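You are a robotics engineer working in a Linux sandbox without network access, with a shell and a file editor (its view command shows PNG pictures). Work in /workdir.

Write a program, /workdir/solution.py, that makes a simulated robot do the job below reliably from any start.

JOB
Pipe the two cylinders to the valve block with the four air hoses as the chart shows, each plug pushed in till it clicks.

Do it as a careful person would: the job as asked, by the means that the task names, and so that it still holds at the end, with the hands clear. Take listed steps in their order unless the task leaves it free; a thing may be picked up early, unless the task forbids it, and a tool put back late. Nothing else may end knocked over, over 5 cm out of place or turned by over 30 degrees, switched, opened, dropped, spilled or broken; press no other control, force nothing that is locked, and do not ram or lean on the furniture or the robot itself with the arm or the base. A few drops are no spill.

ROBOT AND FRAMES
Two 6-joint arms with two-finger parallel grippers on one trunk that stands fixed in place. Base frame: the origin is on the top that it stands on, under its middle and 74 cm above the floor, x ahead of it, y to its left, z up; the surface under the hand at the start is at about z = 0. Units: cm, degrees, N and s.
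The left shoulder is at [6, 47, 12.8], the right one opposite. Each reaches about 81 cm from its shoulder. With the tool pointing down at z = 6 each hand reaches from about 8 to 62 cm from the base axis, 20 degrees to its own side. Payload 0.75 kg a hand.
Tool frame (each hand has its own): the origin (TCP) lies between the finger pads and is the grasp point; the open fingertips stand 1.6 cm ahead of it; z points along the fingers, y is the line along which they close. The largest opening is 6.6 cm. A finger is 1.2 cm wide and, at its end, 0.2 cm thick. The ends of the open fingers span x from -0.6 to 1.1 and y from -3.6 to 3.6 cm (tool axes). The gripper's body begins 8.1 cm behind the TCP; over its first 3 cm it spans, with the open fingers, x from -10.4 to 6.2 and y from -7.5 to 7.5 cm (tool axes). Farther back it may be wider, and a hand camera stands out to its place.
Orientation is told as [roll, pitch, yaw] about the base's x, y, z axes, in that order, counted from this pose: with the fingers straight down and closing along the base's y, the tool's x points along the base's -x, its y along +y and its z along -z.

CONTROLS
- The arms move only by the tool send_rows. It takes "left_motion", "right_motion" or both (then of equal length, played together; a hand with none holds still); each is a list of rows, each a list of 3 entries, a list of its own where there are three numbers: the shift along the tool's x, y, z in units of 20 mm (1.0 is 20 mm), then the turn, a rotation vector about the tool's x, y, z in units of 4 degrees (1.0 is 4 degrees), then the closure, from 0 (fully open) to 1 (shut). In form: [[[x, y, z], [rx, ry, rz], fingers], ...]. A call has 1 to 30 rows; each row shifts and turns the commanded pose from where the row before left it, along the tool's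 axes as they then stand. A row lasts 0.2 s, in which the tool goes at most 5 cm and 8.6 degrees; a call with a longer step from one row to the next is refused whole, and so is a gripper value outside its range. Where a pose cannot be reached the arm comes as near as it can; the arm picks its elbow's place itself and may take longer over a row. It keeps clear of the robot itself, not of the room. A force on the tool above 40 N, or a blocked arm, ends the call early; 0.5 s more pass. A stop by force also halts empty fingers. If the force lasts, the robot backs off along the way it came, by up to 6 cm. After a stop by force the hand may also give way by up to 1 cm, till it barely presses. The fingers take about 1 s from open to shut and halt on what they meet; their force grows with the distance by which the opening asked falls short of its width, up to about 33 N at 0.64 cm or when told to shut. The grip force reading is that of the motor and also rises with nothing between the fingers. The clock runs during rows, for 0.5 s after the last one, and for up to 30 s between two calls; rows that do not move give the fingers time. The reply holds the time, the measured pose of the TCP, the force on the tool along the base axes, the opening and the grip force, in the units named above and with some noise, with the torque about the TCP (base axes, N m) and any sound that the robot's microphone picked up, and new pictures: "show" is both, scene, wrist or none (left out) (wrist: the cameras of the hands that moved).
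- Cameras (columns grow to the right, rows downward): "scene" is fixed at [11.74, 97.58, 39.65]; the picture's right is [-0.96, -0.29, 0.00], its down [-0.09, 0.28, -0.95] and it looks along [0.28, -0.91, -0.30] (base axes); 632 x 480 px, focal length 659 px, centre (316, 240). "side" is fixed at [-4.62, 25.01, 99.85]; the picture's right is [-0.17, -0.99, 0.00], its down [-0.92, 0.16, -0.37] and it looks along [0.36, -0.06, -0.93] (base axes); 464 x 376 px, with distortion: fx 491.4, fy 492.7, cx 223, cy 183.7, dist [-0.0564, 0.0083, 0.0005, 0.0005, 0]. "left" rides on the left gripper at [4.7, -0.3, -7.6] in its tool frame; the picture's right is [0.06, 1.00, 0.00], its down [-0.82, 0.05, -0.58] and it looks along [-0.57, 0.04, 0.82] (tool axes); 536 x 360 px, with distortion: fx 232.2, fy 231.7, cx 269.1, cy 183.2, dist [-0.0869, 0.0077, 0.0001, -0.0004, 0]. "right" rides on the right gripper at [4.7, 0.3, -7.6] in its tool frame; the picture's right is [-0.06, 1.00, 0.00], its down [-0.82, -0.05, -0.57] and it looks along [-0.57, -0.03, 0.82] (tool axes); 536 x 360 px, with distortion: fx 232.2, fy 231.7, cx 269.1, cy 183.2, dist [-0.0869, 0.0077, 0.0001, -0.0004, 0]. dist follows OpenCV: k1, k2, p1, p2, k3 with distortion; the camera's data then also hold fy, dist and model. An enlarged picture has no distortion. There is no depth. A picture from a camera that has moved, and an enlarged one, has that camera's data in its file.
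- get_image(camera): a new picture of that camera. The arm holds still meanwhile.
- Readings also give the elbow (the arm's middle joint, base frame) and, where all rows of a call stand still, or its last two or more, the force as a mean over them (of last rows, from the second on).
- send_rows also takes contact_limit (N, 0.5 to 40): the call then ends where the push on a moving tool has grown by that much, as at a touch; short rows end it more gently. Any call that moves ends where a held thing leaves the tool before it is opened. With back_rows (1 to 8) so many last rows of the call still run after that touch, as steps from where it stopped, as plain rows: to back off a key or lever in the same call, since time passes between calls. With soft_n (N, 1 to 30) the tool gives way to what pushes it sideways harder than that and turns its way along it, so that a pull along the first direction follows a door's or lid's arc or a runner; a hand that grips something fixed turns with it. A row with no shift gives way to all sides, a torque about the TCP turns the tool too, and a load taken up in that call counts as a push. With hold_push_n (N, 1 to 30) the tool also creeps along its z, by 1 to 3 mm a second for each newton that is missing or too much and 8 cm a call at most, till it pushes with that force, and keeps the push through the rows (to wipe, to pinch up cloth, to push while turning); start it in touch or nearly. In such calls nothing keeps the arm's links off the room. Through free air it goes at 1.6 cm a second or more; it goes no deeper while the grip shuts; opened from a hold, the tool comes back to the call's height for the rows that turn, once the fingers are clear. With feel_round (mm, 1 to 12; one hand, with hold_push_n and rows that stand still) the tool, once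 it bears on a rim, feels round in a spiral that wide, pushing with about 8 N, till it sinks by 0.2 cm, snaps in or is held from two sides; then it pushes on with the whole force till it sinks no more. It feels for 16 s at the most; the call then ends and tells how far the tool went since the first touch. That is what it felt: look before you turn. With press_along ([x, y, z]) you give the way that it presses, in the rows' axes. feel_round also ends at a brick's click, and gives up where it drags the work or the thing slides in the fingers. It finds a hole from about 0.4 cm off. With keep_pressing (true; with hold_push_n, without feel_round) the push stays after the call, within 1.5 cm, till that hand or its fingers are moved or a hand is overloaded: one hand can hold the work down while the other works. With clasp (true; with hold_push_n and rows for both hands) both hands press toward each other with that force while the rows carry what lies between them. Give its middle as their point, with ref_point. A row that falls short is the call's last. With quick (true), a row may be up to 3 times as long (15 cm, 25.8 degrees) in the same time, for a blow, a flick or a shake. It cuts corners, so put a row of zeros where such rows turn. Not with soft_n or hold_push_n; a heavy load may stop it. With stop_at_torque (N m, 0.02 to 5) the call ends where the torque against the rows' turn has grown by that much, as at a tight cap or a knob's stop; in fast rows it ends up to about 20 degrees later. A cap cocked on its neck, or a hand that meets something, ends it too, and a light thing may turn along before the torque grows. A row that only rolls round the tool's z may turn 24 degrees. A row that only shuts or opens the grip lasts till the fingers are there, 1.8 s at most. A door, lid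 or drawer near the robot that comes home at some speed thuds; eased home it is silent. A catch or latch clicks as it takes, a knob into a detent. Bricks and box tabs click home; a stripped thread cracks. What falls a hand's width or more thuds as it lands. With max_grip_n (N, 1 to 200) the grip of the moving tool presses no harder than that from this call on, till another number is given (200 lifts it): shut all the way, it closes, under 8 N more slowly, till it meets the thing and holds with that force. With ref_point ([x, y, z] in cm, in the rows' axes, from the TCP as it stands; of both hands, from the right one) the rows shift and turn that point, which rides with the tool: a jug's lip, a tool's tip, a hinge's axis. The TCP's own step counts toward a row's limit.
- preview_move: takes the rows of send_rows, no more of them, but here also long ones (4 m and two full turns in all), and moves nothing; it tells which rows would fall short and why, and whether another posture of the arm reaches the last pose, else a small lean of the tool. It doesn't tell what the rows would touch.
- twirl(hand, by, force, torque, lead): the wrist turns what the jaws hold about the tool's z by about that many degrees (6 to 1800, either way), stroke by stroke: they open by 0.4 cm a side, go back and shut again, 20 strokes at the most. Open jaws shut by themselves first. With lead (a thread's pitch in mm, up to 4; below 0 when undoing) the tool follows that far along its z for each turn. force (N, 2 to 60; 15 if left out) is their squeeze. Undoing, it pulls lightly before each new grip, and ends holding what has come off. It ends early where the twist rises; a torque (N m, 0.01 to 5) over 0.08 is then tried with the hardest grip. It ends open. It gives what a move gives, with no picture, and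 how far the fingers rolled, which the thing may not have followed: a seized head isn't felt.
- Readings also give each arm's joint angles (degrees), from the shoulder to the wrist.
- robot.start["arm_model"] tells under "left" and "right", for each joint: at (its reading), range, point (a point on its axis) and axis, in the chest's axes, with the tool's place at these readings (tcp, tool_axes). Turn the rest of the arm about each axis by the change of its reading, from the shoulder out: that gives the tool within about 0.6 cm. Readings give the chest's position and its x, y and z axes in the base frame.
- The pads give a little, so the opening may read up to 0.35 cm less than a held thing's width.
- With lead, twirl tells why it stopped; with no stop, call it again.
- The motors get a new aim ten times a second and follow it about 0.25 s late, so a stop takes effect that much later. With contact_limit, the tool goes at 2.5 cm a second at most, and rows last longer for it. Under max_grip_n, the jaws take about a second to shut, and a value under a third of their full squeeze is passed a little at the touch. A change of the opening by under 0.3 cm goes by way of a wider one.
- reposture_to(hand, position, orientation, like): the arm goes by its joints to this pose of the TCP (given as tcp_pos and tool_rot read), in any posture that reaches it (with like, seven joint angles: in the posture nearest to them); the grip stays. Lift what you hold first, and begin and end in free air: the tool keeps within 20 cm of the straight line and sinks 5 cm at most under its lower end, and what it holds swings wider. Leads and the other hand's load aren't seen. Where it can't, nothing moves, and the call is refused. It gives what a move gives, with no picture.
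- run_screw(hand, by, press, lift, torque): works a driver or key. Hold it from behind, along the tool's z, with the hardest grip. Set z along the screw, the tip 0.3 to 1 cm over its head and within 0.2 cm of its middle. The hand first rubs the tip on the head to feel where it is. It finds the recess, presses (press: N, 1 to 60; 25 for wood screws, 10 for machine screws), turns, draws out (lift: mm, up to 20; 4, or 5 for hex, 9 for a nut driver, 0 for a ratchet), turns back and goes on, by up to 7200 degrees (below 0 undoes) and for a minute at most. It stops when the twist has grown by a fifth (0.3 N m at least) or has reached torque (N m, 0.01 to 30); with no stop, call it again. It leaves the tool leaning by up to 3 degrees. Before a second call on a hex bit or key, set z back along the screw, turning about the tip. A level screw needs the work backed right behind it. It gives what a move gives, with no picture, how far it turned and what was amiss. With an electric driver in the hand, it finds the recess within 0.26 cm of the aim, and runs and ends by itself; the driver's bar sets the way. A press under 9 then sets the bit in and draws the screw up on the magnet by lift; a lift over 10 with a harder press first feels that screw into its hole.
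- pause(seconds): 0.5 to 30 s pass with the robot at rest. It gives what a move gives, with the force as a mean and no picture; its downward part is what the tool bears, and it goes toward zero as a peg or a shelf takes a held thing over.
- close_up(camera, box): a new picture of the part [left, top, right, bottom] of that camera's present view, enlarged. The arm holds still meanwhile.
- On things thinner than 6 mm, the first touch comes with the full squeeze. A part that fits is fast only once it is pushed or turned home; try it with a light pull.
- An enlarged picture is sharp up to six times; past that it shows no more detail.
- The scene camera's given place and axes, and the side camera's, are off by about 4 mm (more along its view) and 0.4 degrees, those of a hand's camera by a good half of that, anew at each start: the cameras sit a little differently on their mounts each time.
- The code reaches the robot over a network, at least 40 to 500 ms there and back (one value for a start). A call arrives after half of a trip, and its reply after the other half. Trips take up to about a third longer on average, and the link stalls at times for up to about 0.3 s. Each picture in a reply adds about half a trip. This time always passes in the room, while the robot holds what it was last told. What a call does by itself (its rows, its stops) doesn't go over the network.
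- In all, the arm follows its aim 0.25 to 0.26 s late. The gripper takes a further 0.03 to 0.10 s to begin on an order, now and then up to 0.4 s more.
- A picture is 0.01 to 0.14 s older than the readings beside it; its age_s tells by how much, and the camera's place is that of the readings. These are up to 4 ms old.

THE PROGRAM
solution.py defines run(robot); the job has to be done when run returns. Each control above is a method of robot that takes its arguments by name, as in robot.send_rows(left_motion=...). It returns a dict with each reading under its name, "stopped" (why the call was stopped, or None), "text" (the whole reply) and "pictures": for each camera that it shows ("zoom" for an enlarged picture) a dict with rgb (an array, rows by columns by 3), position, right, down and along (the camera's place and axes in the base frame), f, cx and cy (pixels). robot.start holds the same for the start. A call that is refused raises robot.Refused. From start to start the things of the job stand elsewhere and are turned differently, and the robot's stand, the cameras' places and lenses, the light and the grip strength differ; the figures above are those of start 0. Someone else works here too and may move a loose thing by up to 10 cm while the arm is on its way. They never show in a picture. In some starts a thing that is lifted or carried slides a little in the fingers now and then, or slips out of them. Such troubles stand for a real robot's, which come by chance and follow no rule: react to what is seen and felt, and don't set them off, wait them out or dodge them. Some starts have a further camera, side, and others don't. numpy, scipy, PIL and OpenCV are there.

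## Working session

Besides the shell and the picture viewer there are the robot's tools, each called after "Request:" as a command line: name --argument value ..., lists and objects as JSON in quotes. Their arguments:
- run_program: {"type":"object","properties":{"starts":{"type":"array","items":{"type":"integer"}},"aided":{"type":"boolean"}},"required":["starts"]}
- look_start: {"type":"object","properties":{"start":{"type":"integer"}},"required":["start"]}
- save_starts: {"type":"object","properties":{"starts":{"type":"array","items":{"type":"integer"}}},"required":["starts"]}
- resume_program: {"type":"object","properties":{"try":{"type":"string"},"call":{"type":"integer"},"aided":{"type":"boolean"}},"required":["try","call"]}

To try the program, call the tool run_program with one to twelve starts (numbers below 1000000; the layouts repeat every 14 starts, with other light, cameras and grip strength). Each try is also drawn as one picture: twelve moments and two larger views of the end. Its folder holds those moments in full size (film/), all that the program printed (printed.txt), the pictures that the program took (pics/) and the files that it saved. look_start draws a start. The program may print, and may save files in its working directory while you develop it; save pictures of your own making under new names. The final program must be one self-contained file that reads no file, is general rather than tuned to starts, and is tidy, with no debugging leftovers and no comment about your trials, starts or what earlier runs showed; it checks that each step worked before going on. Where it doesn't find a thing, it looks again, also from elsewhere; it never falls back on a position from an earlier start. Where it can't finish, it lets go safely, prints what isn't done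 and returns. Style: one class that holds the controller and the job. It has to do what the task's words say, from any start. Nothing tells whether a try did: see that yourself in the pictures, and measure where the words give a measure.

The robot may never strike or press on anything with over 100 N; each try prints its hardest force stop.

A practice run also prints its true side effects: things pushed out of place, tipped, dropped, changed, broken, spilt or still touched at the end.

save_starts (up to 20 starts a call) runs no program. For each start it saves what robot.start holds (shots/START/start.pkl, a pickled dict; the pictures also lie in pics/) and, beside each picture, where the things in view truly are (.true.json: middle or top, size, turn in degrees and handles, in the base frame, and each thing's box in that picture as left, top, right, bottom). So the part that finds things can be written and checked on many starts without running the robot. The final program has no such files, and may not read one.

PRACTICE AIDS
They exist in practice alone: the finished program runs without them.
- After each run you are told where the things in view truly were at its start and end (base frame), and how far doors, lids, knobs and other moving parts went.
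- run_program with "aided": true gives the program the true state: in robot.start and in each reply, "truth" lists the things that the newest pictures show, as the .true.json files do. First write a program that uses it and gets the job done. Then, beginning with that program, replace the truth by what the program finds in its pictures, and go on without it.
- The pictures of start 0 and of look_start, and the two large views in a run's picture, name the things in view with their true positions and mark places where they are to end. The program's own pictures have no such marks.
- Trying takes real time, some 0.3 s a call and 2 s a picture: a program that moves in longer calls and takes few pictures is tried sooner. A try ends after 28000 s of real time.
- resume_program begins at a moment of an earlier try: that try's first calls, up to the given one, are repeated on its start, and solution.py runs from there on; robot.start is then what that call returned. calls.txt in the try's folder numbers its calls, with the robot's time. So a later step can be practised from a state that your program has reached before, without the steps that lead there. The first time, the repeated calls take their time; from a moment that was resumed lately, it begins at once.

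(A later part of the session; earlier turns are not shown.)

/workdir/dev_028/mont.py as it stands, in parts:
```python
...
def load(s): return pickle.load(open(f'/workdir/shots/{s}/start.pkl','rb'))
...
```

```bash
cd /workdir/runs; for k in 0 11 10 4; do echo == $k; grep -A200 steady_chart 033_start$k/trace.txt | grep -E "^       \[|stopped|haul" | cut -c1-230; done
```

```text
== 0
       [[50.4, 41.6, 0.7], [38.6, 29.0, 6.3], [58.3, 14.6, 13.3]] [-89.0] [24.73, -40.22, 24.84] [-0.6, -0.1, -1.0] [-0.4, 0.2, 0.6] 6.6
       [[50.5, 41.6, 0.7], [40.1, 36.0, 5.5], [58.4, 14.6, 13.3]] [-89.0] [54.78, -1.39, 9.08] [-8.9, -6.7, 18.4] [6.1, -2.6, -2.1] 0.25
48 haul<run 85.0 [16.1  21.95  6.36] F [7.6, -5.3, -3.0] w 1.13   
49 PIC shot<haul ('red', array([15.7, 22.6,  5.4]), 91) [([58.4, 14.6, 13.3], -89.0)] 
       [[50.5, 41.6, 0.7], [39.0, 37.6, 5.4], [58.4, 14.6, 13.3]] [-89.0] [54.79, -1.38, 9.08] [-6.1, -3.9, 17.5] [7.6, -5.3, -3.0] 0.25
50 haul<run 86.9 [15.07 23.69  6.43] F [7.5, -8.4, -4.0] w 1.13   
51 PIC shot<haul ('red', array([14.7, 24.4,  5.5]), 91) [([57.2, 15.5, 13.3], -87.0)] 
       [[50.1, 41.3, 0.7], [38.0, 39.4, 5.5], [57.2, 15.5, 13.3]] [-87.0] [54.16, -0.66, 9.1] [-6.7, -0.5, 17.3] [7.5, -8.4, -4.0] 0.25
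52 haul<run 89.2 [13.83 25.6   6.53] F [9.2, -10.2, -4.6] w 1.13   
53 PIC shot<haul ('red', array([13.5, 26.3,  5.6]), 91) [([55.9, 16.5, 13.3], -85.0)] 
       [[48.3, 41.1, 0.7], [36.8, 41.3, 5.6], [55.9, 16.5, 13.3]] [-85.0] [53.29, 0.28, 9.09] [-1.0, 3.3, 16.6] [9.2, -10.2, -4.6] 0.25
54 haul<run 91.2 [12.9  27.63  6.63] F [8.0, -10.7, -4.3] w 1.13   
55 PIC shot<haul ('red', array([12.4, 28.4,  5.6]), 91) [([55.1, 17.1, 13.3], -84.0)] 
       [[46.7, 40.8, 0.7], [35.7, 43.4, 5.6], [55.1, 17.1, 13.3]] [-84.0] [52.76, 0.82, 9.09] [-0.9, 5.0, 15.1] [8.0, -10.7, -4.3] 0.25
56 haul<run 93.2 [11.86 29.63  6.63] F [7.9, -11.4, -3.6] w 1.13   
57 PIC shot<haul ('red', array([11.4, 30.7,  5.7]), 92) [([54.5, 17.5, 13.3], -83.0)] 
       [[47.1, 40.7, 1.3], [34.7, 45.7, 5.7], [54.5, 17.5, 13.3]] [-83.0] [52.4, 1.17, 9.08] [-1.2, 5.5, 15.6] [7.9, -11.4, -3.6] 0.25
58 haul<run 95.3 [10.78 32.06  6.68] F [9.0, -10.3, -4.5] w 1.13   
59 PIC shot<haul ('red', array([10.3, 33.1,  5.8]), 92) [([54.3, 17.6, 13.3], -83.0)] 
       [[49.6, 38.1, 1.8], [33.6, 48.1, 5.8], [54.3, 17.6, 13.3]] [-83.0] [52.35, 1.2, 9.09] [-1.0, 7.6, 14.1] [9.0, -10.3, -4.5] 0.27
60 haul<run 97.2 [ 9.81 34.29  6.7 ] F [9.3, -10.1, -3.4] w 1.13   
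61 PIC shot<haul ('red', array([ 9.3, 35.4,  5.8]), 92) [([54.1, 17.7, 13.3], -82.0)] 
       [[55.2, 42.5, 0.7], [32.6, 50.4, 5.8], [54.1, 17.7, 13.3]] [-82.0] [52.32, 1.22, 9.1] [-4.0, 5.2, 16.2] [9.3, -10.1, -3.4] 0.27
62 haul<run 99.2 [ 8.58 36.84  6.73] F [7.1, -8.1, -2.9] w 1.13   
63 PIC shot<haul ('red', array([ 8.1, 37.6,  5.8]), 92) [([53.8, 17.8, 13.3], -81.0)] 
       [[53.1, 40.2, 0.7], [31.4, 52.6, 5.8], [53.8, 17.8, 13.3]] [-81.0] [52.14, 1.37, 9.06] [-1.4, 4.2, 15.6] [7.1, -8.1, -2.9] 0.28
64 haul<run 101.1 [ 7.77 38.78  6.6 ] F [8.8, -11.5, -3.1] w 1.13   
65 PIC shot<haul ('red', array([ 7.2, 39.7,  5.7]), 92) [([53.1, 18.1, 13.3], -80.0)] 
       [[51.7, 40.5, 0.7], [30.5, 54.7, 5.7], [53.1, 18.1, 13.3]] [-80.0] [51.92, 1.57, 9.09] [-5.2, 4.6, 16.4] [8.8, -11.5, -3.1] 0.29
66 haul<run 103.1 [ 6.59 41.11  6.64] F [6.7, -10.3, -3.8] w 1.13   
67 PIC shot<haul ('red', array([ 6.1, 42.1,  5.8]), 92) [([52.7, 18.3, 13.3], -79.0)] 
       [[52.2, 41.1, 0.7], [29.4, 57.1, 5.8], [52.7, 18.3, 13.3]] [-79.0] [51.77, 1.71, 9.1] [-1.5, 6.8, 15.2] [6.7, -10.3, -3.8] 0.33
       [[52.2, 41.1, 0.7], [29.4, 57.1, 5.8], [52.7, 18.3, 13.3]] [-79.0] [51.77, 1.71, 9.1] [-1.5, 6.8, 15.2] [6.7, -10.3, -3.8] 0.33
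       [[52.2, 41.1, 0.7], [29.3, 57.2, 5.8], [52.7, 18.3, 13.3]] [-79.0] [51.77, 1.73, 9.08] [-3.3, 6.6, 16.0] [3.0, -7.4, -1.8] 0.33
       [[53.4, 41.0, 0.7], [27.3, 53.0, 0.7], [52.8, 18.3, 13.3]] [-79.0] [51.81, 1.66, 9.08] [-3.1, 5.3, 16.0] [-4.8, 2.3, -2.5] 0.33
== 11
       [[49.2, 41.9, 0.7], [38.5, 28.9, 6.3], [58.0, 14.7, 13.3]] [-90.0] [24.59, -40.28, 24.79] [0.6, -0.4, 0.0] [0.3, -0.8, 1.1] 6.62
       [[49.4, 41.9, 0.7], [38.3, 43.5, 5.6], [58.0, 14.7, 13.3]] [-90.0] [53.7, -1.65, 8.96] [-7.4, -6.1, 17.4] [4.6, -2.7, -0.3] 0.28
59 haul<run 82.7 [14.32 30.    6.58] F [5.6, -2.0, -0.7] w 1.16   
60 PIC shot<haul ('red', array([13.9, 30.6,  5.7]), 96) [([58.0, 14.7, 13.3], -90.0)] 
       [[49.4, 41.9, 0.7], [37.2, 45.6, 5.7], [58.0, 14.7, 13.3]] [-90.0] [53.71, -1.64, 8.96] [-8.0, -6.1, 17.1] [5.6, -2.0, -0.7] 0.28
61 haul<run 84.3 [13.33 31.48  6.52] F [7.1, -5.3, -1.3] w 1.16   
62 PIC shot<haul ('red', array([13. , 32.1,  5.6]), 96) [([57.7, 14.9, 13.3], -89.0)] 
       [[49.2, 41.7, 0.7], [36.3, 47.1, 5.6], [57.7, 14.9, 13.3]] [-89.0] [53.63, -1.52, 8.96] [-4.7, -2.0, 17.0] [7.1, -5.3, -1.3] 0.27
63 haul<run 85.8 [12.24 33.35  6.49] F [7.5, -7.9, -3.0] w 1.16   
64 PIC shot<haul ('red', array([11.9, 34. ,  5.6]), 96) [([56.4, 15.7, 13.3], -86.0)] 
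       [[48.8, 41.2, 0.7], [35.2, 49.0, 5.6], [56.4, 15.7, 13.3]] [-86.0] [53.08, -0.92, 8.94] [-3.1, 0.4, 15.4] [7.5, -7.9, -3.0] 0.27
65 haul<run 87.2 [11.32 35.23  6.59] F [8.2, -10.5, -2.2] w 1.15   
66 PIC shot<haul ('red', array([11. , 35.8,  5.7]), 96) [([55.2, 16.6, 13.3], -85.0)] 
       [[48.4, 41.0, 0.7], [34.3, 50.8, 5.7], [55.2, 16.6, 13.3]] [-85.0] [52.29, -0.12, 8.95] [-3.4, 1.6, 16.3] [8.2, -10.5, -2.2] 0.27
67 haul<run 88.8 [10.45 36.99  6.56] F [9.5, -12.5, -3.4] w 1.15   
68 PIC shot<haul ('red', array([10.1, 37.6,  5.7]), 96) [([54.2, 17.3, 13.3], -84.0)] 
       [[47.9, 40.8, 0.8], [33.4, 52.6, 5.7], [54.2, 17.3, 13.3]] [-84.0] [51.62, 0.57, 8.95] [-4.4, 3.5, 14.6] [9.5, -12.5, -3.4] 0.28
69 haul<run 90.5 [ 9.58 39.11  6.61] F [10.4, -13.6, -4.7] w 1.15   
70 PIC shot<haul ('red', array([ 9.3, 39.7,  5.7]), 98) [([53.3, 17.9, 13.3], -83.0)] 
       [[47.4, 39.9, 1.1], [32.6, 54.7, 5.7], [53.3, 17.9, 13.3]] [-83.0] [51.06, 1.12, 8.94] [-4.0, 5.9, 15.5] [10.4, -13.6, -4.7] 0.28
71 haul<run 91.9 [ 8.39 41.19  6.67] F [10.3, -13.6, -3.8] w 1.15   
72 PIC shot<haul ('red', array([ 8.1, 41.7,  5.8]), 99) [([52.6, 18.3, 13.5], -82.0)] 
       [[49.5, 41.7, 0.8], [31.4, 56.7, 5.8], [52.6, 18.3, 13.5]] [-82.0] [50.6, 1.54, 9.02] [-5.5, 5.3, 14.6] [10.3, -13.6, -3.8] 0.28
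73 haul<run 93.4 [ 7.57 43.21  6.64] F [12.0, -16.5, -3.3] w 1.15   
74 PIC shot<haul ('red', array([ 7.2, 43.8,  5.8]), 99) [([52.3, 18.4, 13.7], -81.0)] 
       [[50.3, 42.6, 0.8], [30.5, 58.8, 5.8], [52.3, 18.4, 13.7]] [-81.0] [50.49, 1.63, 9.05] [-6.2, 7.4, 15.9] [12.0, -16.5, -3.3] 0.28
       [[50.4, 42.7, 0.8], [30.4, 59.1, 5.8], [52.3, 18.4, 13.7]] [-81.0] [50.49, 1.63, 9.05] [-6.2, 7.4, 15.9] [12.0, -16.5, -3.3] 0.28
       [[50.6, 42.8, 0.8], [30.3, 59.3, 5.8], [52.3, 18.4, 13.7]] [-81.0] [50.48, 1.64, 9.05] [-4.9, 6.8, 14.8] [9.1, -12.2, -2.9] 0.28
       [[51.2, 43.6, 0.7], [35.7, 57.8, -0.8], [53.8, 17.4, 13.3]] [-82.0] [51.56, 0.62, 8.94] [-3.0, 4.3, 14.6] [-3.7, 1.5, -3.1] 0.27
== 10
       [[54.4, 40.7, 0.7], [43.5, 29.1, 6.4], [64.6, 14.9, 13.3]] [-88.0] [24.78, -40.27, 24.73] [0.4, -0.2, -0.9] [-0.3, -0.5, 1.4] 6.59
       [[54.5, 40.7, 0.7], [40.2, 36.5, 5.6], [64.6, 14.9, 13.3]] [-88.0] [60.79, -6.31, 8.9] [-0.2, -0.8, 7.0] [5.3, -2.4, -1.4] 0.25
49 haul<run 76.7 [10.68 22.73  6.42] F [5.6, -1.5, -2.4] w 1.16   
50 PIC shot<haul ('red', array([10.2, 23.2,  5.6]), 90) [([64.6, 14.9, 13.3], -88.0)] 
       [[54.6, 40.7, 0.7], [38.5, 38.2, 5.6], [64.6, 14.9, 13.3]] [-88.0] [60.79, -6.31, 8.9] [0.4, 0.6, 6.0] [5.6, -1.5, -2.4] 0.25
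51 haul<run 78.3 [ 9.09 24.15  6.51] F [7.1, -4.8, -2.8] w 1.16   
52 PIC shot<haul ('red', array([ 8.5, 24.7,  5.7]), 89) [([63.8, 15.2, 13.3], -86.0)] 
       [[53.9, 40.3, 0.7], [36.8, 39.7, 5.7], [63.8, 15.2, 13.3]] [-86.0] [60.65, -6.13, 8.9] [1.8, 1.4, 5.6] [7.1, -4.8, -2.8] 0.28
53 haul<run 79.9 [ 7.4  25.87  6.51] F [6.7, -4.9, -1.8] w 1.16   
54 PIC shot<haul ('red', array([ 6.8, 26.4,  5.6]), 89) [([62.5, 15.7, 13.3], -83.0)] 
       [[51.9, 39.5, 0.7], [35.1, 41.4, 5.6], [62.5, 15.7, 13.3]] [-83.0] [60.39, -5.8, 8.89] [4.9, 3.7, 5.4] [6.7, -4.9, -1.8] 0.3
55 haul<run 81.5 [ 5.8  27.63  6.54] F [6.7, -5.9, -2.4] w 1.16   
56 PIC shot<haul ('red', array([ 5.3, 28.2,  5.7]), 90) [([61.2, 16.2, 13.3], -80.0)] 
       [[50.3, 38.5, 0.7], [33.6, 43.2, 5.7], [61.2, 16.2, 13.3]] [-80.0] [60.09, -5.41, 8.9] [4.7, 3.9, 6.6] [6.7, -5.9, -2.4] 0.35
57 haul<run 83.1 [ 4.17 29.44  6.74] F [8.2, -7.3, -2.4] w 1.16   
58 PIC shot<haul ('red', array([ 3.6, 30. ,  5.8]), 90) [([59.6, 16.8, 13.3], -77.0)] 
       [[47.7, 37.4, 0.7], [31.9, 45.0, 5.8], [59.6, 16.8, 13.3]] [-77.0] [59.65, -4.87, 8.89] [4.1, 5.2, 5.4] [8.2, -7.3, -2.4] 0.42
59 haul<run 84.7 [ 2.65 31.06  6.75] F [9.8, -8.0, -3.0] w 1.16   
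60 PIC shot<haul ('red', array([ 2.1, 31.6,  5.8]), 89) [([58.5, 17.5, 13.4], -76.0)] 
       [[45.4, 37.3, 0.8], [30.4, 46.6, 5.8], [58.5, 17.5, 13.4]] [-76.0] [59.1, -4.18, 8.9] [1.5, 7.1, 5.6] [9.8, -8.0, -3.0] 0.39
61 haul<run 86.3 [ 1.15 32.91  6.86] F [9.0, -8.6, -2.3] w 1.16   
62 PIC shot<haul ('red', array([ 0.6, 33.4,  5.9]), 90) [([56.9, 18.3, 13.7], -73.0)] 
       [[42.7, 37.7, 1.2], [28.9, 48.4, 5.9], [56.9, 18.3, 13.7]] [-73.0] [58.35, -3.32, 8.92] [-0.2, 7.8, 5.3] [9.0, -8.6, -2.3] 0.45
63 haul<run 87.8 [-0.39 34.5   6.78] F [11.5, -10.0, -2.4] w 1.16   
64 PIC shot<haul ('red', array([-0.9, 35.1,  5.8]), 90) [([55.7, 19.0, 14.1], -72.0)] 
       [[40.9, 38.4, 1.5], [27.4, 50.1, 5.8], [55.7, 19.0, 14.1]] [-72.0] [57.64, -2.49, 8.91] [-0.9, 8.2, 6.3] [11.5, -10.0, -2.4] 0.46
65 haul<run 89.4 [-1.56 36.27  6.65] F [12.7, -11.8, -2.5] w 1.16   
66 PIC shot<haul ('red', array([-2.1, 36.8,  5.7]), 90) [([54.9, 19.6, 14.5], -71.0)] 
       [[40.2, 39.1, 2.2], [26.2, 51.8, 5.7], [54.9, 19.6, 14.5]] [-71.0] [56.97, -1.72, 8.94] [-1.9, 11.0, 5.8] [12.7, -11.8, -2.5] 0.46
67 haul<run 91.0 [-3.   37.89  6.7 ] F [14.5, -12.8, -1.4] w 1.15   
68 PIC shot<haul ('red', array([-3.5, 38.5,  5.7]), 90) [([54.0, 20.1, 15.0], -70.0)] 
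       [[39.4, 40.0, 2.9], [24.8, 53.5, 5.7], [54.0, 20.1, 15.0]] [-70.0] [56.4, -1.11, 8.94] [-3.7, 11.3, 5.7] [14.5, -12.8, -1.4] 0.48
       [[39.4, 40.1, 2.8], [24.8, 53.5, 5.7], [54.0, 20.1, 15.0]] [-70.0] [56.4, -1.11, 8.94] [-3.7, 11.3, 5.7] [14.5, -12.8, -1.4] 0.48
       [[39.3, 40.1, 2.7], [24.8, 53.5, 5.7], [53.9, 20.1, 15.0]] [-70.0] [56.36, -1.07, 8.94] [-1.3, 12.0, 6.2] [10.4, -11.6, -1.0] 0.48
       [[48.0, 38.0, 0.8], [32.7, 46.3, 0.7], [61.1, 16.3, 13.3]] [-80.0] [60.04, -5.43, 8.87] [1.9, 3.7, 5.1] [-4.9, 2.9, -2.1] 0.34
== 4
       [[49.7, 41.9, 0.7], [39.1, 28.9, 6.4], [58.5, 15.0, 13.3]] [-89.0] [24.84, -39.96, 24.93] [-0.2, -0.2, 0.3] [0.9, 0.5, 1.4] 6.58
       [[49.8, 41.9, 0.7], [34.0, 39.2, 5.5], [58.5, 15.0, 13.3]] [-89.0] [54.02, -1.45, 9.02] [-7.8, -6.4, 19.0] [4.1, -1.9, -1.1] 0.27
49 haul<run 86.0 [ 9.65 25.23  6.53] F [7.2, -4.8, -2.0] w 1.13   
50 PIC shot<haul ('red', array([ 9.2, 25.7,  5.5]), 91) [([58.6, 15.0, 13.3], -89.0)] 
       [[49.8, 41.8, 0.7], [32.5, 40.7, 5.5], [58.6, 15.0, 13.3]] [-89.0] [54.03, -1.44, 9.02] [-5.3, -5.1, 17.4] [7.2, -4.8, -2.0] 0.27
51 haul<run 88.1 [ 8.06 26.82  6.61] F [7.8, -6.6, -2.3] w 1.12   
52 PIC shot<haul ('red', array([ 7.7, 27.2,  5.5]), 92) [([57.7, 15.5, 13.3], -87.0)] 
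       [[48.6, 41.3, 0.7], [31.0, 42.2, 5.5], [57.7, 15.5, 13.3]] [-87.0] [53.7, -1.07, 9.01] [-3.4, -1.4, 17.4] [7.8, -6.6, -2.3] 0.27
53 haul<run 90.1 [ 6.52 28.52  6.72] F [9.4, -7.8, -2.6] w 1.14   
54 PIC shot<haul ('red', array([ 6.4, 28.7,  5.6]), 96) [([56.9, 15.9, 13.3], -85.0)] 
       [[47.0, 40.7, 0.7], [29.7, 43.7, 5.6], [56.9, 15.9, 13.3]] [-85.0] [53.44, -0.79, 8.99] [-4.4, -0.9, 16.6] [9.4, -7.8, -2.6] 0.27
55 haul<run 92.2 [ 4.91 30.33  6.79] F [9.5, -8.4, -2.7] w 1.14   
56 PIC shot<haul ('red', array([ 4.7, 30.5,  5.6]), 96) [([56.0, 16.4, 13.3], -83.0)] 
       [[45.7, 39.6, 0.7], [28.0, 45.5, 5.6], [56.0, 16.4, 13.3]] [-83.0] [53.07, -0.37, 8.98] [-4.9, -0.2, 16.5] [9.5, -8.4, -2.7] 0.29
57 haul<run 94.2 [ 3.36 32.1   6.8 ] F [10.5, -8.7, -3.0] w 1.14   
58 PIC shot<haul ('red', array([ 3.2, 32.3,  5.6]), 96) [([54.9, 17.0, 13.3], -81.0)] 
       [[44.2, 38.6, 0.7], [26.5, 47.3, 5.6], [54.9, 17.0, 13.3]] [-81.0] [52.65, 0.03, 8.99] [-4.1, 1.2, 16.6] [10.5, -8.7, -3.0] 0.33
59 haul<run 96.3 [ 1.77 33.94  6.82] F [10.7, -11.0, -3.7] w 1.14   
60 PIC shot<haul ('red', array([ 1.6, 34.1,  5.7]), 96) [([53.8, 17.6, 13.3], -79.0)] 
       [[42.3, 38.0, 0.8], [24.9, 49.1, 5.7], [53.8, 17.6, 13.3]] [-79.0] [52.07, 0.61, 8.96] [-5.0, 3.2, 16.1] [10.7, -11.0, -3.7] 0.34
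61 haul<run 98.3 [ 0.28 35.54  6.87] F [10.9, -11.5, -2.4] w 1.14   
62 PIC shot<haul ('red', array([ 0.1, 35.7,  5.7]), 96) [([53.1, 18.1, 13.3], -78.0)] 
       [[40.9, 37.8, 0.8], [23.4, 50.7, 5.7], [53.1, 18.1, 13.3]] [-78.0] [51.52, 1.11, 8.97] [-5.0, 3.5, 15.9] [10.9, -11.5, -2.4] 0.36
63 haul<run 100.3 [-1.34 37.59  6.75] F [10.9, -10.7, -2.6] w 1.14   
64 PIC shot<haul ('red', array([-1.6, 37.9,  5.6]), 97) [([52.3, 18.6, 13.3], -77.0)] 
       [[40.1, 37.5, 0.9], [21.7, 52.9, 5.6], [52.3, 18.6, 13.3]] [-77.0] [51.02, 1.58, 8.98] [-4.8, 5.8, 15.6] [10.9, -10.7, -2.6] 0.36
65 haul<run 102.3 [-2.99 39.47  6.77] F [11.4, -10.9, -1.5] w 1.14   
66 PIC shot<haul ('red', array([-3.3, 39.8,  5.6]), 97) [([51.6, 19.0, 13.3], -76.0)] 
       [[43.9, 36.6, 1.4], [20.0, 54.8, 5.6], [51.6, 19.0, 13.3]] [-76.0] [50.53, 1.91, 8.96] [-4.8, 6.7, 15.7] [11.4, -10.9, -1.5] 0.37
67 haul<run 104.4 [-4.64 41.38  6.56] F [11.6, -11.6, -2.4] w 1.14   
68 PIC shot<haul ('red', array([-4.8, 41.5,  5.4]), 97) [([51.3, 19.1, 13.3], -76.0)] 
       [[47.2, 32.6, 1.0], [18.5, 56.5, 5.4], [51.3, 19.1, 13.3]] [-76.0] [50.36, 2.05, 8.97] [-5.4, 5.4, 15.6] [11.6, -11.6, -2.4] 0.37
       [[47.2, 32.5, 1.0], [18.4, 56.6, 5.4], [51.3, 19.1, 13.3]] [-76.0] [50.36, 2.05, 8.97] [-5.4, 5.4, 15.6] [11.6, -11.6, -2.4] 0.37
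       [[47.0, 32.5, 0.9], [18.4, 56.8, 5.4], [51.3, 19.1, 13.3]] [-76.0] [50.35, 2.07, 8.97] [-5.8, 5.7, 16.7] [5.9, -8.8, -0.3] 0.36
       [[49.6, 31.2, 1.0], [23.4, 48.9, 0.7], [53.5, 17.7, 13.3]] [-78.0] [51.87, 0.7, 8.98] [-3.2, 2.8, 17.0] [-3.7, 1.5, -2.2] 0.36
```

View /workdir/runs/033_start0/film.png

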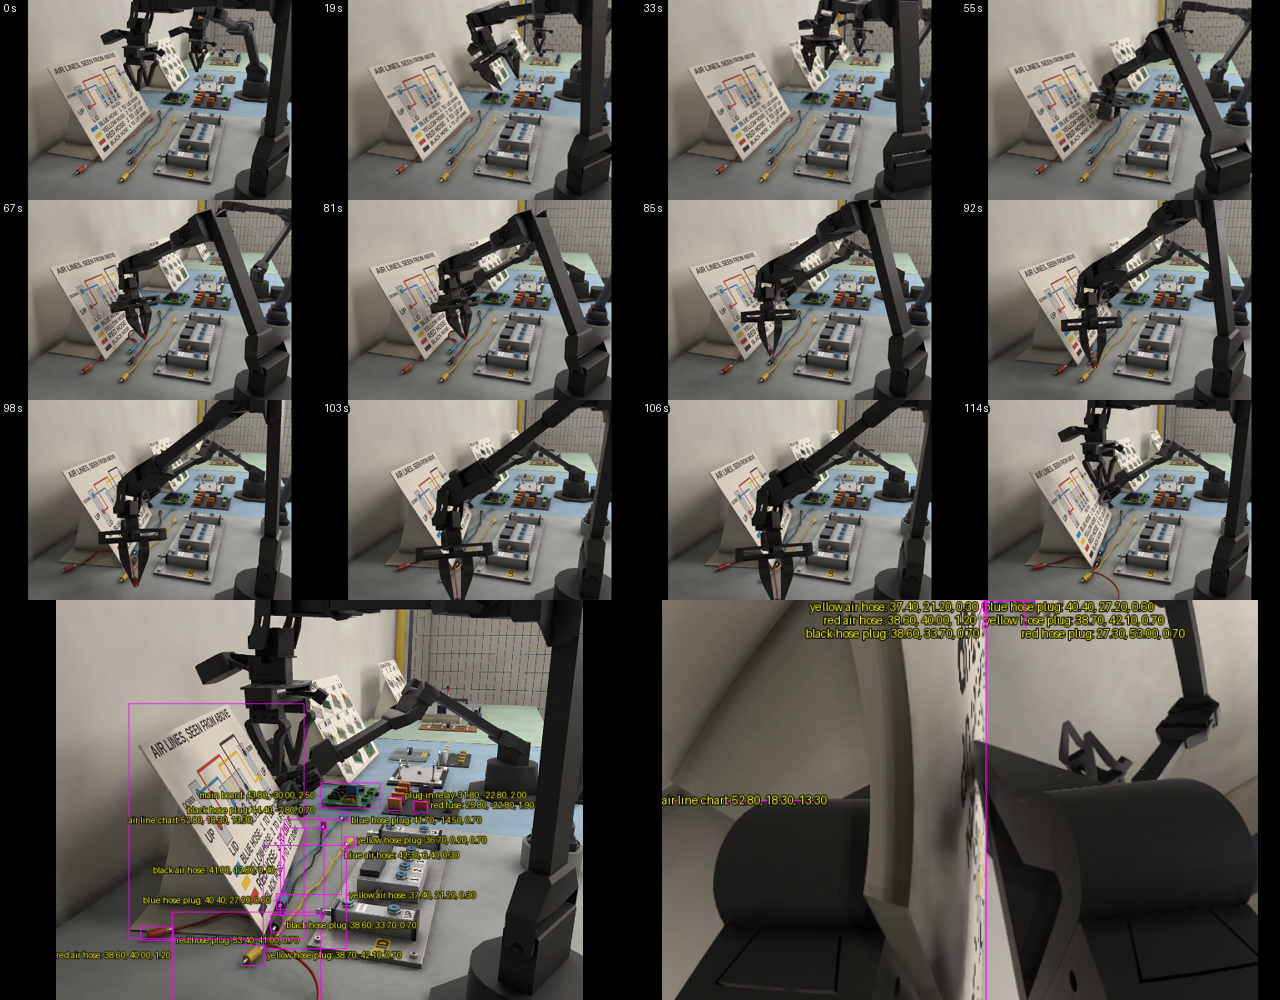

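```bash
cd /workdir/dev; cat tag.py; cat strip.py; cat > /tmp/m.py <<'E'
import pickle,cv2,numpy as np,sys
ims=[]
for k in (0,11,10,4):
    L=pickle.load(open(f'/workdir/runs/033_start{k}/log.pkl','rb'))
    a=[o for o in L if 'left' in o.get('pictures',{})][-1]['pictures']['left']['rgb']
    b=[o for o in L if 'scene' in o.get('pictures',{})][-1]['pictures']['scene']['rgb'][200:,:400]
    ims.append(np.hstack([cv2.resize(a,(670,450)),cv2.resize(b,(643,450))]))
cv2.imwrite('/workdir/v/a.png',np.vstack(ims)[...,::-1])
E
python3 /tmp/m.py
```

```text
import sys,re
from lib import *
def pics(run,pat,cam=None):
    L=pickle.load(open(sorted(glob.glob(f'/workdir/runs/{run}*'))[0]+'/log.pkl','rb'))
    for i,o in enumerate(L):
        if re.search(pat,o['tag']):
            for k,p in o.get('pictures',{}).items():
                if cam is None or k in cam: yield i+1,o,k,p
if __name__=='__main__':
    ims=[];a=sys.argv
    lo,hi=(map(int,a[5].split(':')) if len(a)>5 else (0,9999))
    for i,o,k,p in pics(a[1],a[2],a[3].split(',')):
        if not lo<=i<=hi: continue
        im=p['rgb'].copy()
        if k=='scene': im=im[:400,100:520].copy()
        cv2.putText(im,f"{i} {o['tag']}",(3,15),0,.55,(255,0,255),2);ims.append(im)
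    mont(ims[:16],int(a[4]),'/workdir/v/a.png');print(len(ims))
from off2 import *
def strip(run,idx,tr=True):
    a,L=restore(run);ims=[]
    for i in idx:
        v=at(a,L,i);a.chart=L[i-1]['chart']
        if tr:
            for _ in range(3): a.trace_chart([v])
        p,R=a.board();R=R@spin(1,-CHART_LEAN)
        X_,Y=np.meshgrid(np.arange(5,-9,-.05),np.arange(32,-30,-.05),indexing='ij')
        P=p+np.stack([X_,Y,np.full_like(Y,.35)],-1)@R.T
        im=np.clip((np.maximum(sample(v.rgb,project(v,P)),0)/255)**.7*255,0,255).astype(np.uint8)
        for y in range(-20,21,2): cv2.line(im,(int((32-y)*20),90 if y%10 else 70),(int((32-y)*20),100),(0,255,0),1)
        cv2.putText(im,f'{run} {i} {a.chart}',(3,15),0,.5,(255,0,255),2);ims.append(im)
    return ims
if __name__=='__main__':
    mont(strip(sys.argv[1],list(map(int,sys.argv[2:]))),1,'/workdir/v/a.png')
```

View /workdir/v/a.png

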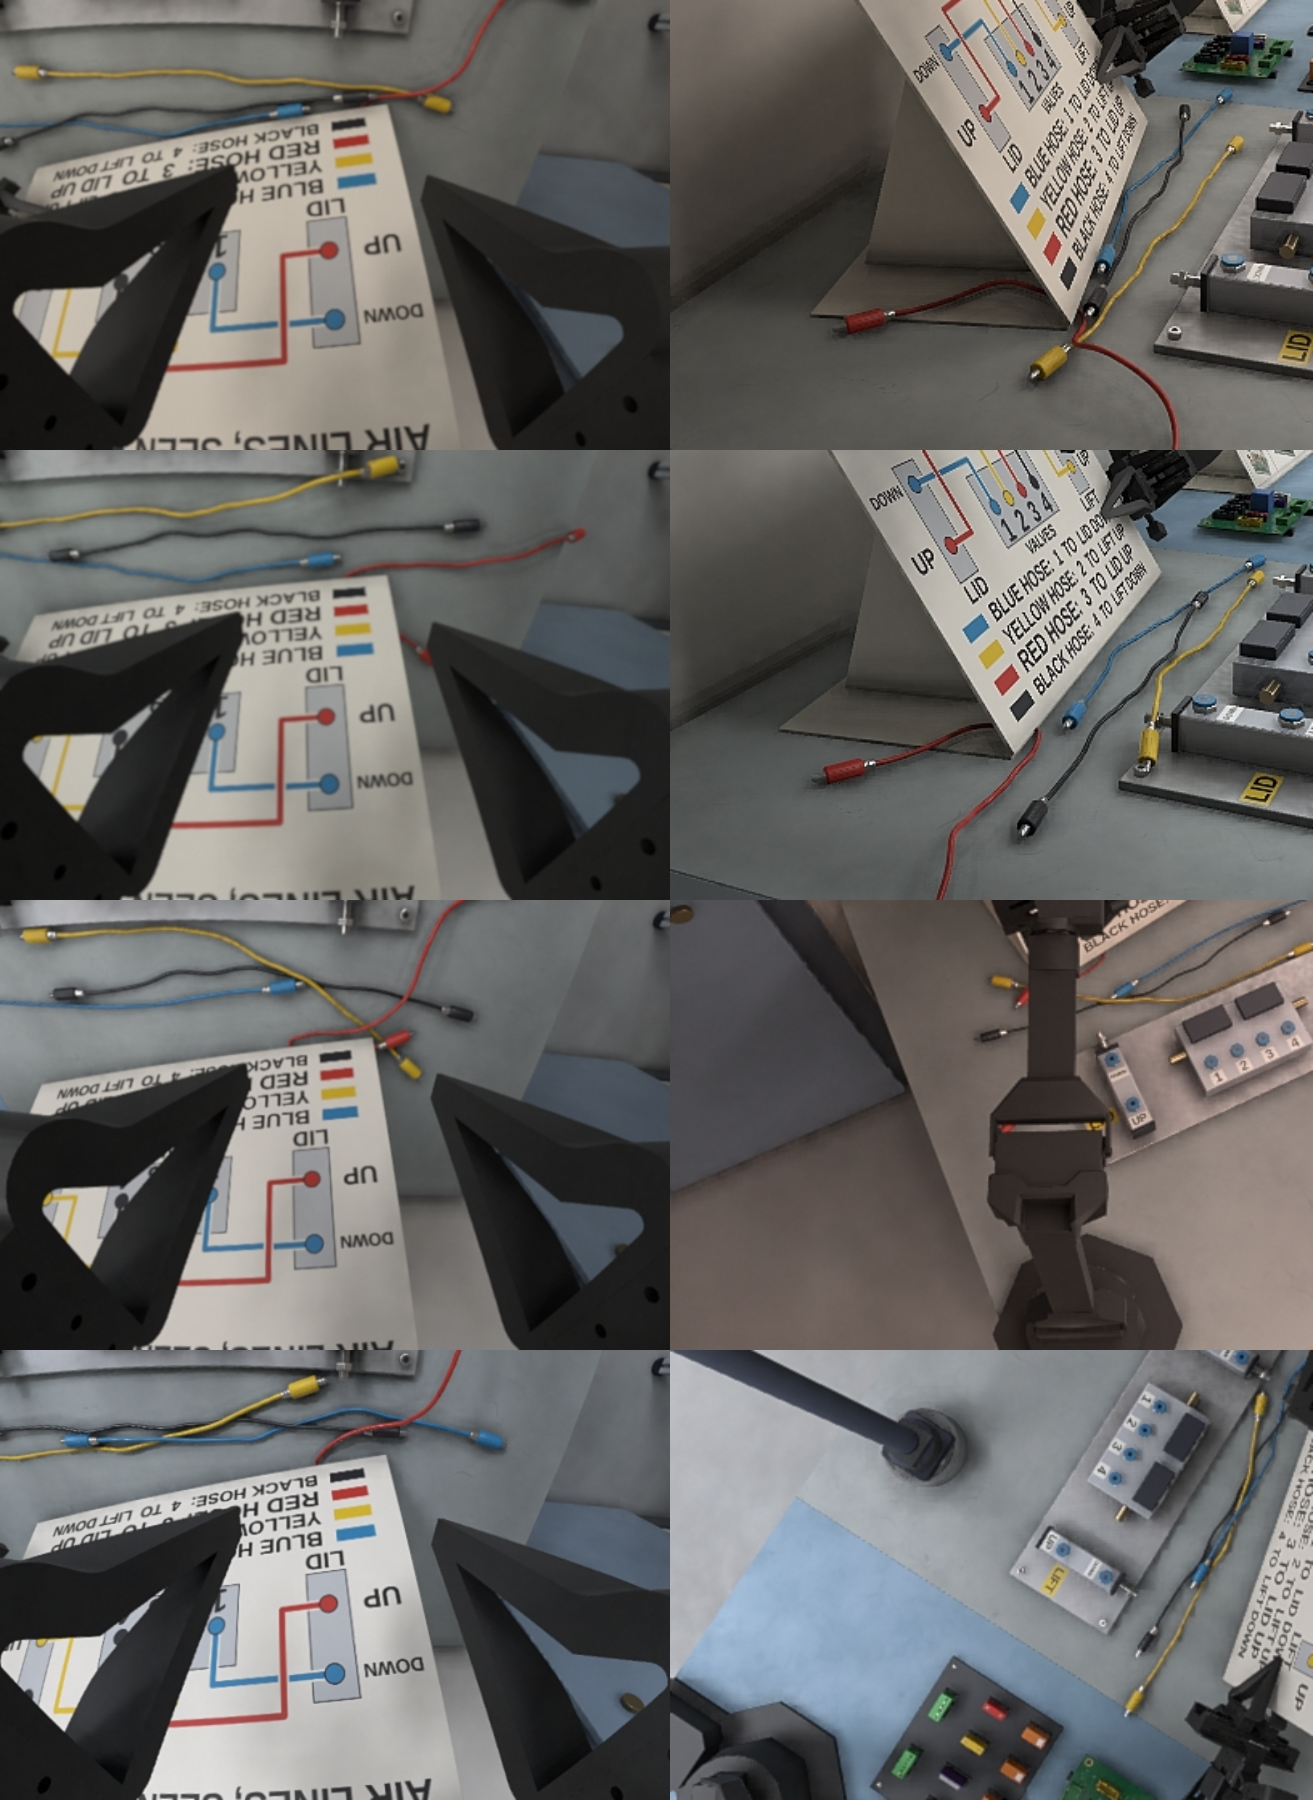

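```bash
cd /workdir/dev; grep -A200 steady_chart ../runs/031_start5/trace.txt | grep -E "^       \[|stopped|haul|near|lying|grasp|held" | cut -c1-200 | tail -32; python3 tag.py 031_start5 '.*' right,zoom 3 48:200
```

```text
50 PIC measure_lying<take ('blue', array([ 29. , -26. ,   0.8]), 85)  
    > lying [ 52.87 -11.41   0.8 ] [ 0.4  -0.92 -0.  ] 1.0 clutter [0. 0. 0.]
    > held [0.84 0.02 0.47] 59.7 2.3 0.84
       [[42.5, 28.9, 0.7], [52.5, -10.5, 1.6], [58.6, 15.0, 13.3]] [-90.0] [51.04, -10.5, 2.29] [0.2, 3.1, -4.7] [-2.2, -0.5, 12.6] 1.19
60 haul<run 95.0 [ 26.12 -26.02   2.83] F [6.1, 11.8, -3.7] w 1.19 R  
61 PIC shot<haul ('blue', array([ 27.8, -26.6,   1.8]), 87) [([58.2, 14.2, 13.3], -91.0)] 
       [[42.7, 28.3, 0.7], [51.1, -11.6, 1.8], [58.2, 14.2, 13.3]] [-91.0] [49.62, -11.57, 2.59] [6.1, 11.8, -3.7] [-0.7, -2.4, 11.1] 1.19
62 haul<run 96.9 [ 25.4  -27.54   2.86] F [5.5, 15.3, -4.6] w 1.19 R  
63 PIC shot<haul ('blue', array([ 27.1, -28.1,   1.8]), 87) [([57.8, 13.6, 13.4], -91.0)] 
       [[43.0, 27.2, 0.7], [50.4, -13.1, 1.8], [57.8, 13.6, 13.4]] [-91.0] [48.92, -13.1, 2.63] [5.5, 15.3, -4.6] [-1.0, -5.0, 11.7] 1.19
64 haul<run 98.7 [ 25.32 -29.66   3.19] F [5.2, 15.6, -2.8] w 1.19 R  
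65 PIC shot<haul ('blue', array([ 27. , -30.2,   2.1]), 87) [([57.7, 12.8, 13.8], -91.0)] 
       [[41.9, 25.0, 0.7], [50.3, -15.2, 2.1], [57.7, 12.8, 13.8]] [-91.0] [48.86, -15.22, 2.96] [5.2, 15.6, -2.8] [-0.4, -9.1, 11.8] 1.19
66 haul<run 100.6 [ 24.96 -30.63   3.05] F [5.0, 21.1, -1.7] w 1.19 R  
67 PIC shot<haul ('blue', array([ 26.6, -31.1,   2. ]), 87) [([57.5, 12.2, 13.8], -91.0)] 
       [[41.8, 24.1, 0.7], [49.9, -16.1, 2.0], [57.5, 12.2, 13.8]] [-91.0] [48.52, -16.2, 2.82] [5.0, 21.1, -1.7] [-0.1, -10.4, 12.1] 1.19
68 haul<run 102.4 [ 24.17 -31.1    2.93] F [6.0, 14.1, -3.3] w 1.19 R  
69 PIC shot<haul ('blue', array([ 25.8, -31.6,   1.9]), 87) [([57.4, 12.0, 13.8], -91.0)] 
       [[41.8, 23.7, 0.7], [49.1, -16.6, 1.9], [57.4, 12.0, 13.8]] [-91.0] [47.73, -16.68, 2.72] [6.0, 14.1, -3.3] [-1.9, -10.8, 13.7] 1.19
70 haul<run 104.3 [ 23.02 -30.8    2.82] F [6.1, 10.2, -1.9] w 1.19 R  
71 PIC shot<haul ('blue', array([ 24.6, -31.3,   1.8]), 88) [([57.1, 11.9, 13.6], -92.0)] 
       [[41.8, 23.7, 0.7], [47.9, -16.3, 1.8], [57.1, 11.9, 13.6]] [-92.0] [46.58, -16.38, 2.62] [6.1, 10.2, -1.9] [-2.3, -8.9, 13.0] 1.19
72 haul<run 106.2 [ 21.6  -29.83   2.9 ] F [-1.3, -1.1, -0.6] w 1.19 R  
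73 PIC shot<haul ('blue', array([ 23.2, -30.4,   1.9]), 88) [([56.6, 12.0, 13.3], -94.0)] 
       [[41.8, 24.1, 0.7], [46.5, -15.4, 1.9], [56.6, 12.0, 13.3]] [-94.0] [45.17, -15.41, 2.72] [-1.3, -1.1, -0.6] [-2.9, -7.1, 12.8] 1.19
74 haul<run 108.2 [ 20.28 -28.46   3.11] F [-2.7, -3.9, 0.2] w 1.19 R  
75 PIC shot<haul ('blue', array([ 21.9, -29. ,   2.1]), 88) [([56.6, 12.4, 13.3], -94.0)] 
       [[41.9, 24.5, 0.7], [45.2, -14.0, 2.1], [56.6, 12.4, 13.3]] [-94.0] [43.85, -14.04, 2.93] [-2.7, -3.9, 0.2] [-1.4, -5.6, 12.1] 1.19
76 haul<run 110.0 [ 19.09 -26.84   3.04] F [-2.3, -4.1, 0.0] w 1.19 R  
77 PIC shot<haul ('blue', array([ 20.7, -27.4,   2. ]), 88) [([56.7, 12.8, 13.3], -95.0)] 
       [[41.9, 25.1, 0.7], [44.0, -12.4, 2.0], [56.7, 12.8, 13.3]] [-95.0] [42.66, -12.43, 2.86] [-2.3, -4.1, 0.0] [-1.2, -4.6, 12.4] 1.19
       [[41.9, 25.1, 0.7], [49.6, -13.0, 0.7], [57.8, 14.5, 13.3]] [-93.0] [43.24, -7.18, 20.49] [-4.7, -4.8, -2.4] [5.3, 1.6, -2.2] 2.96
4
```

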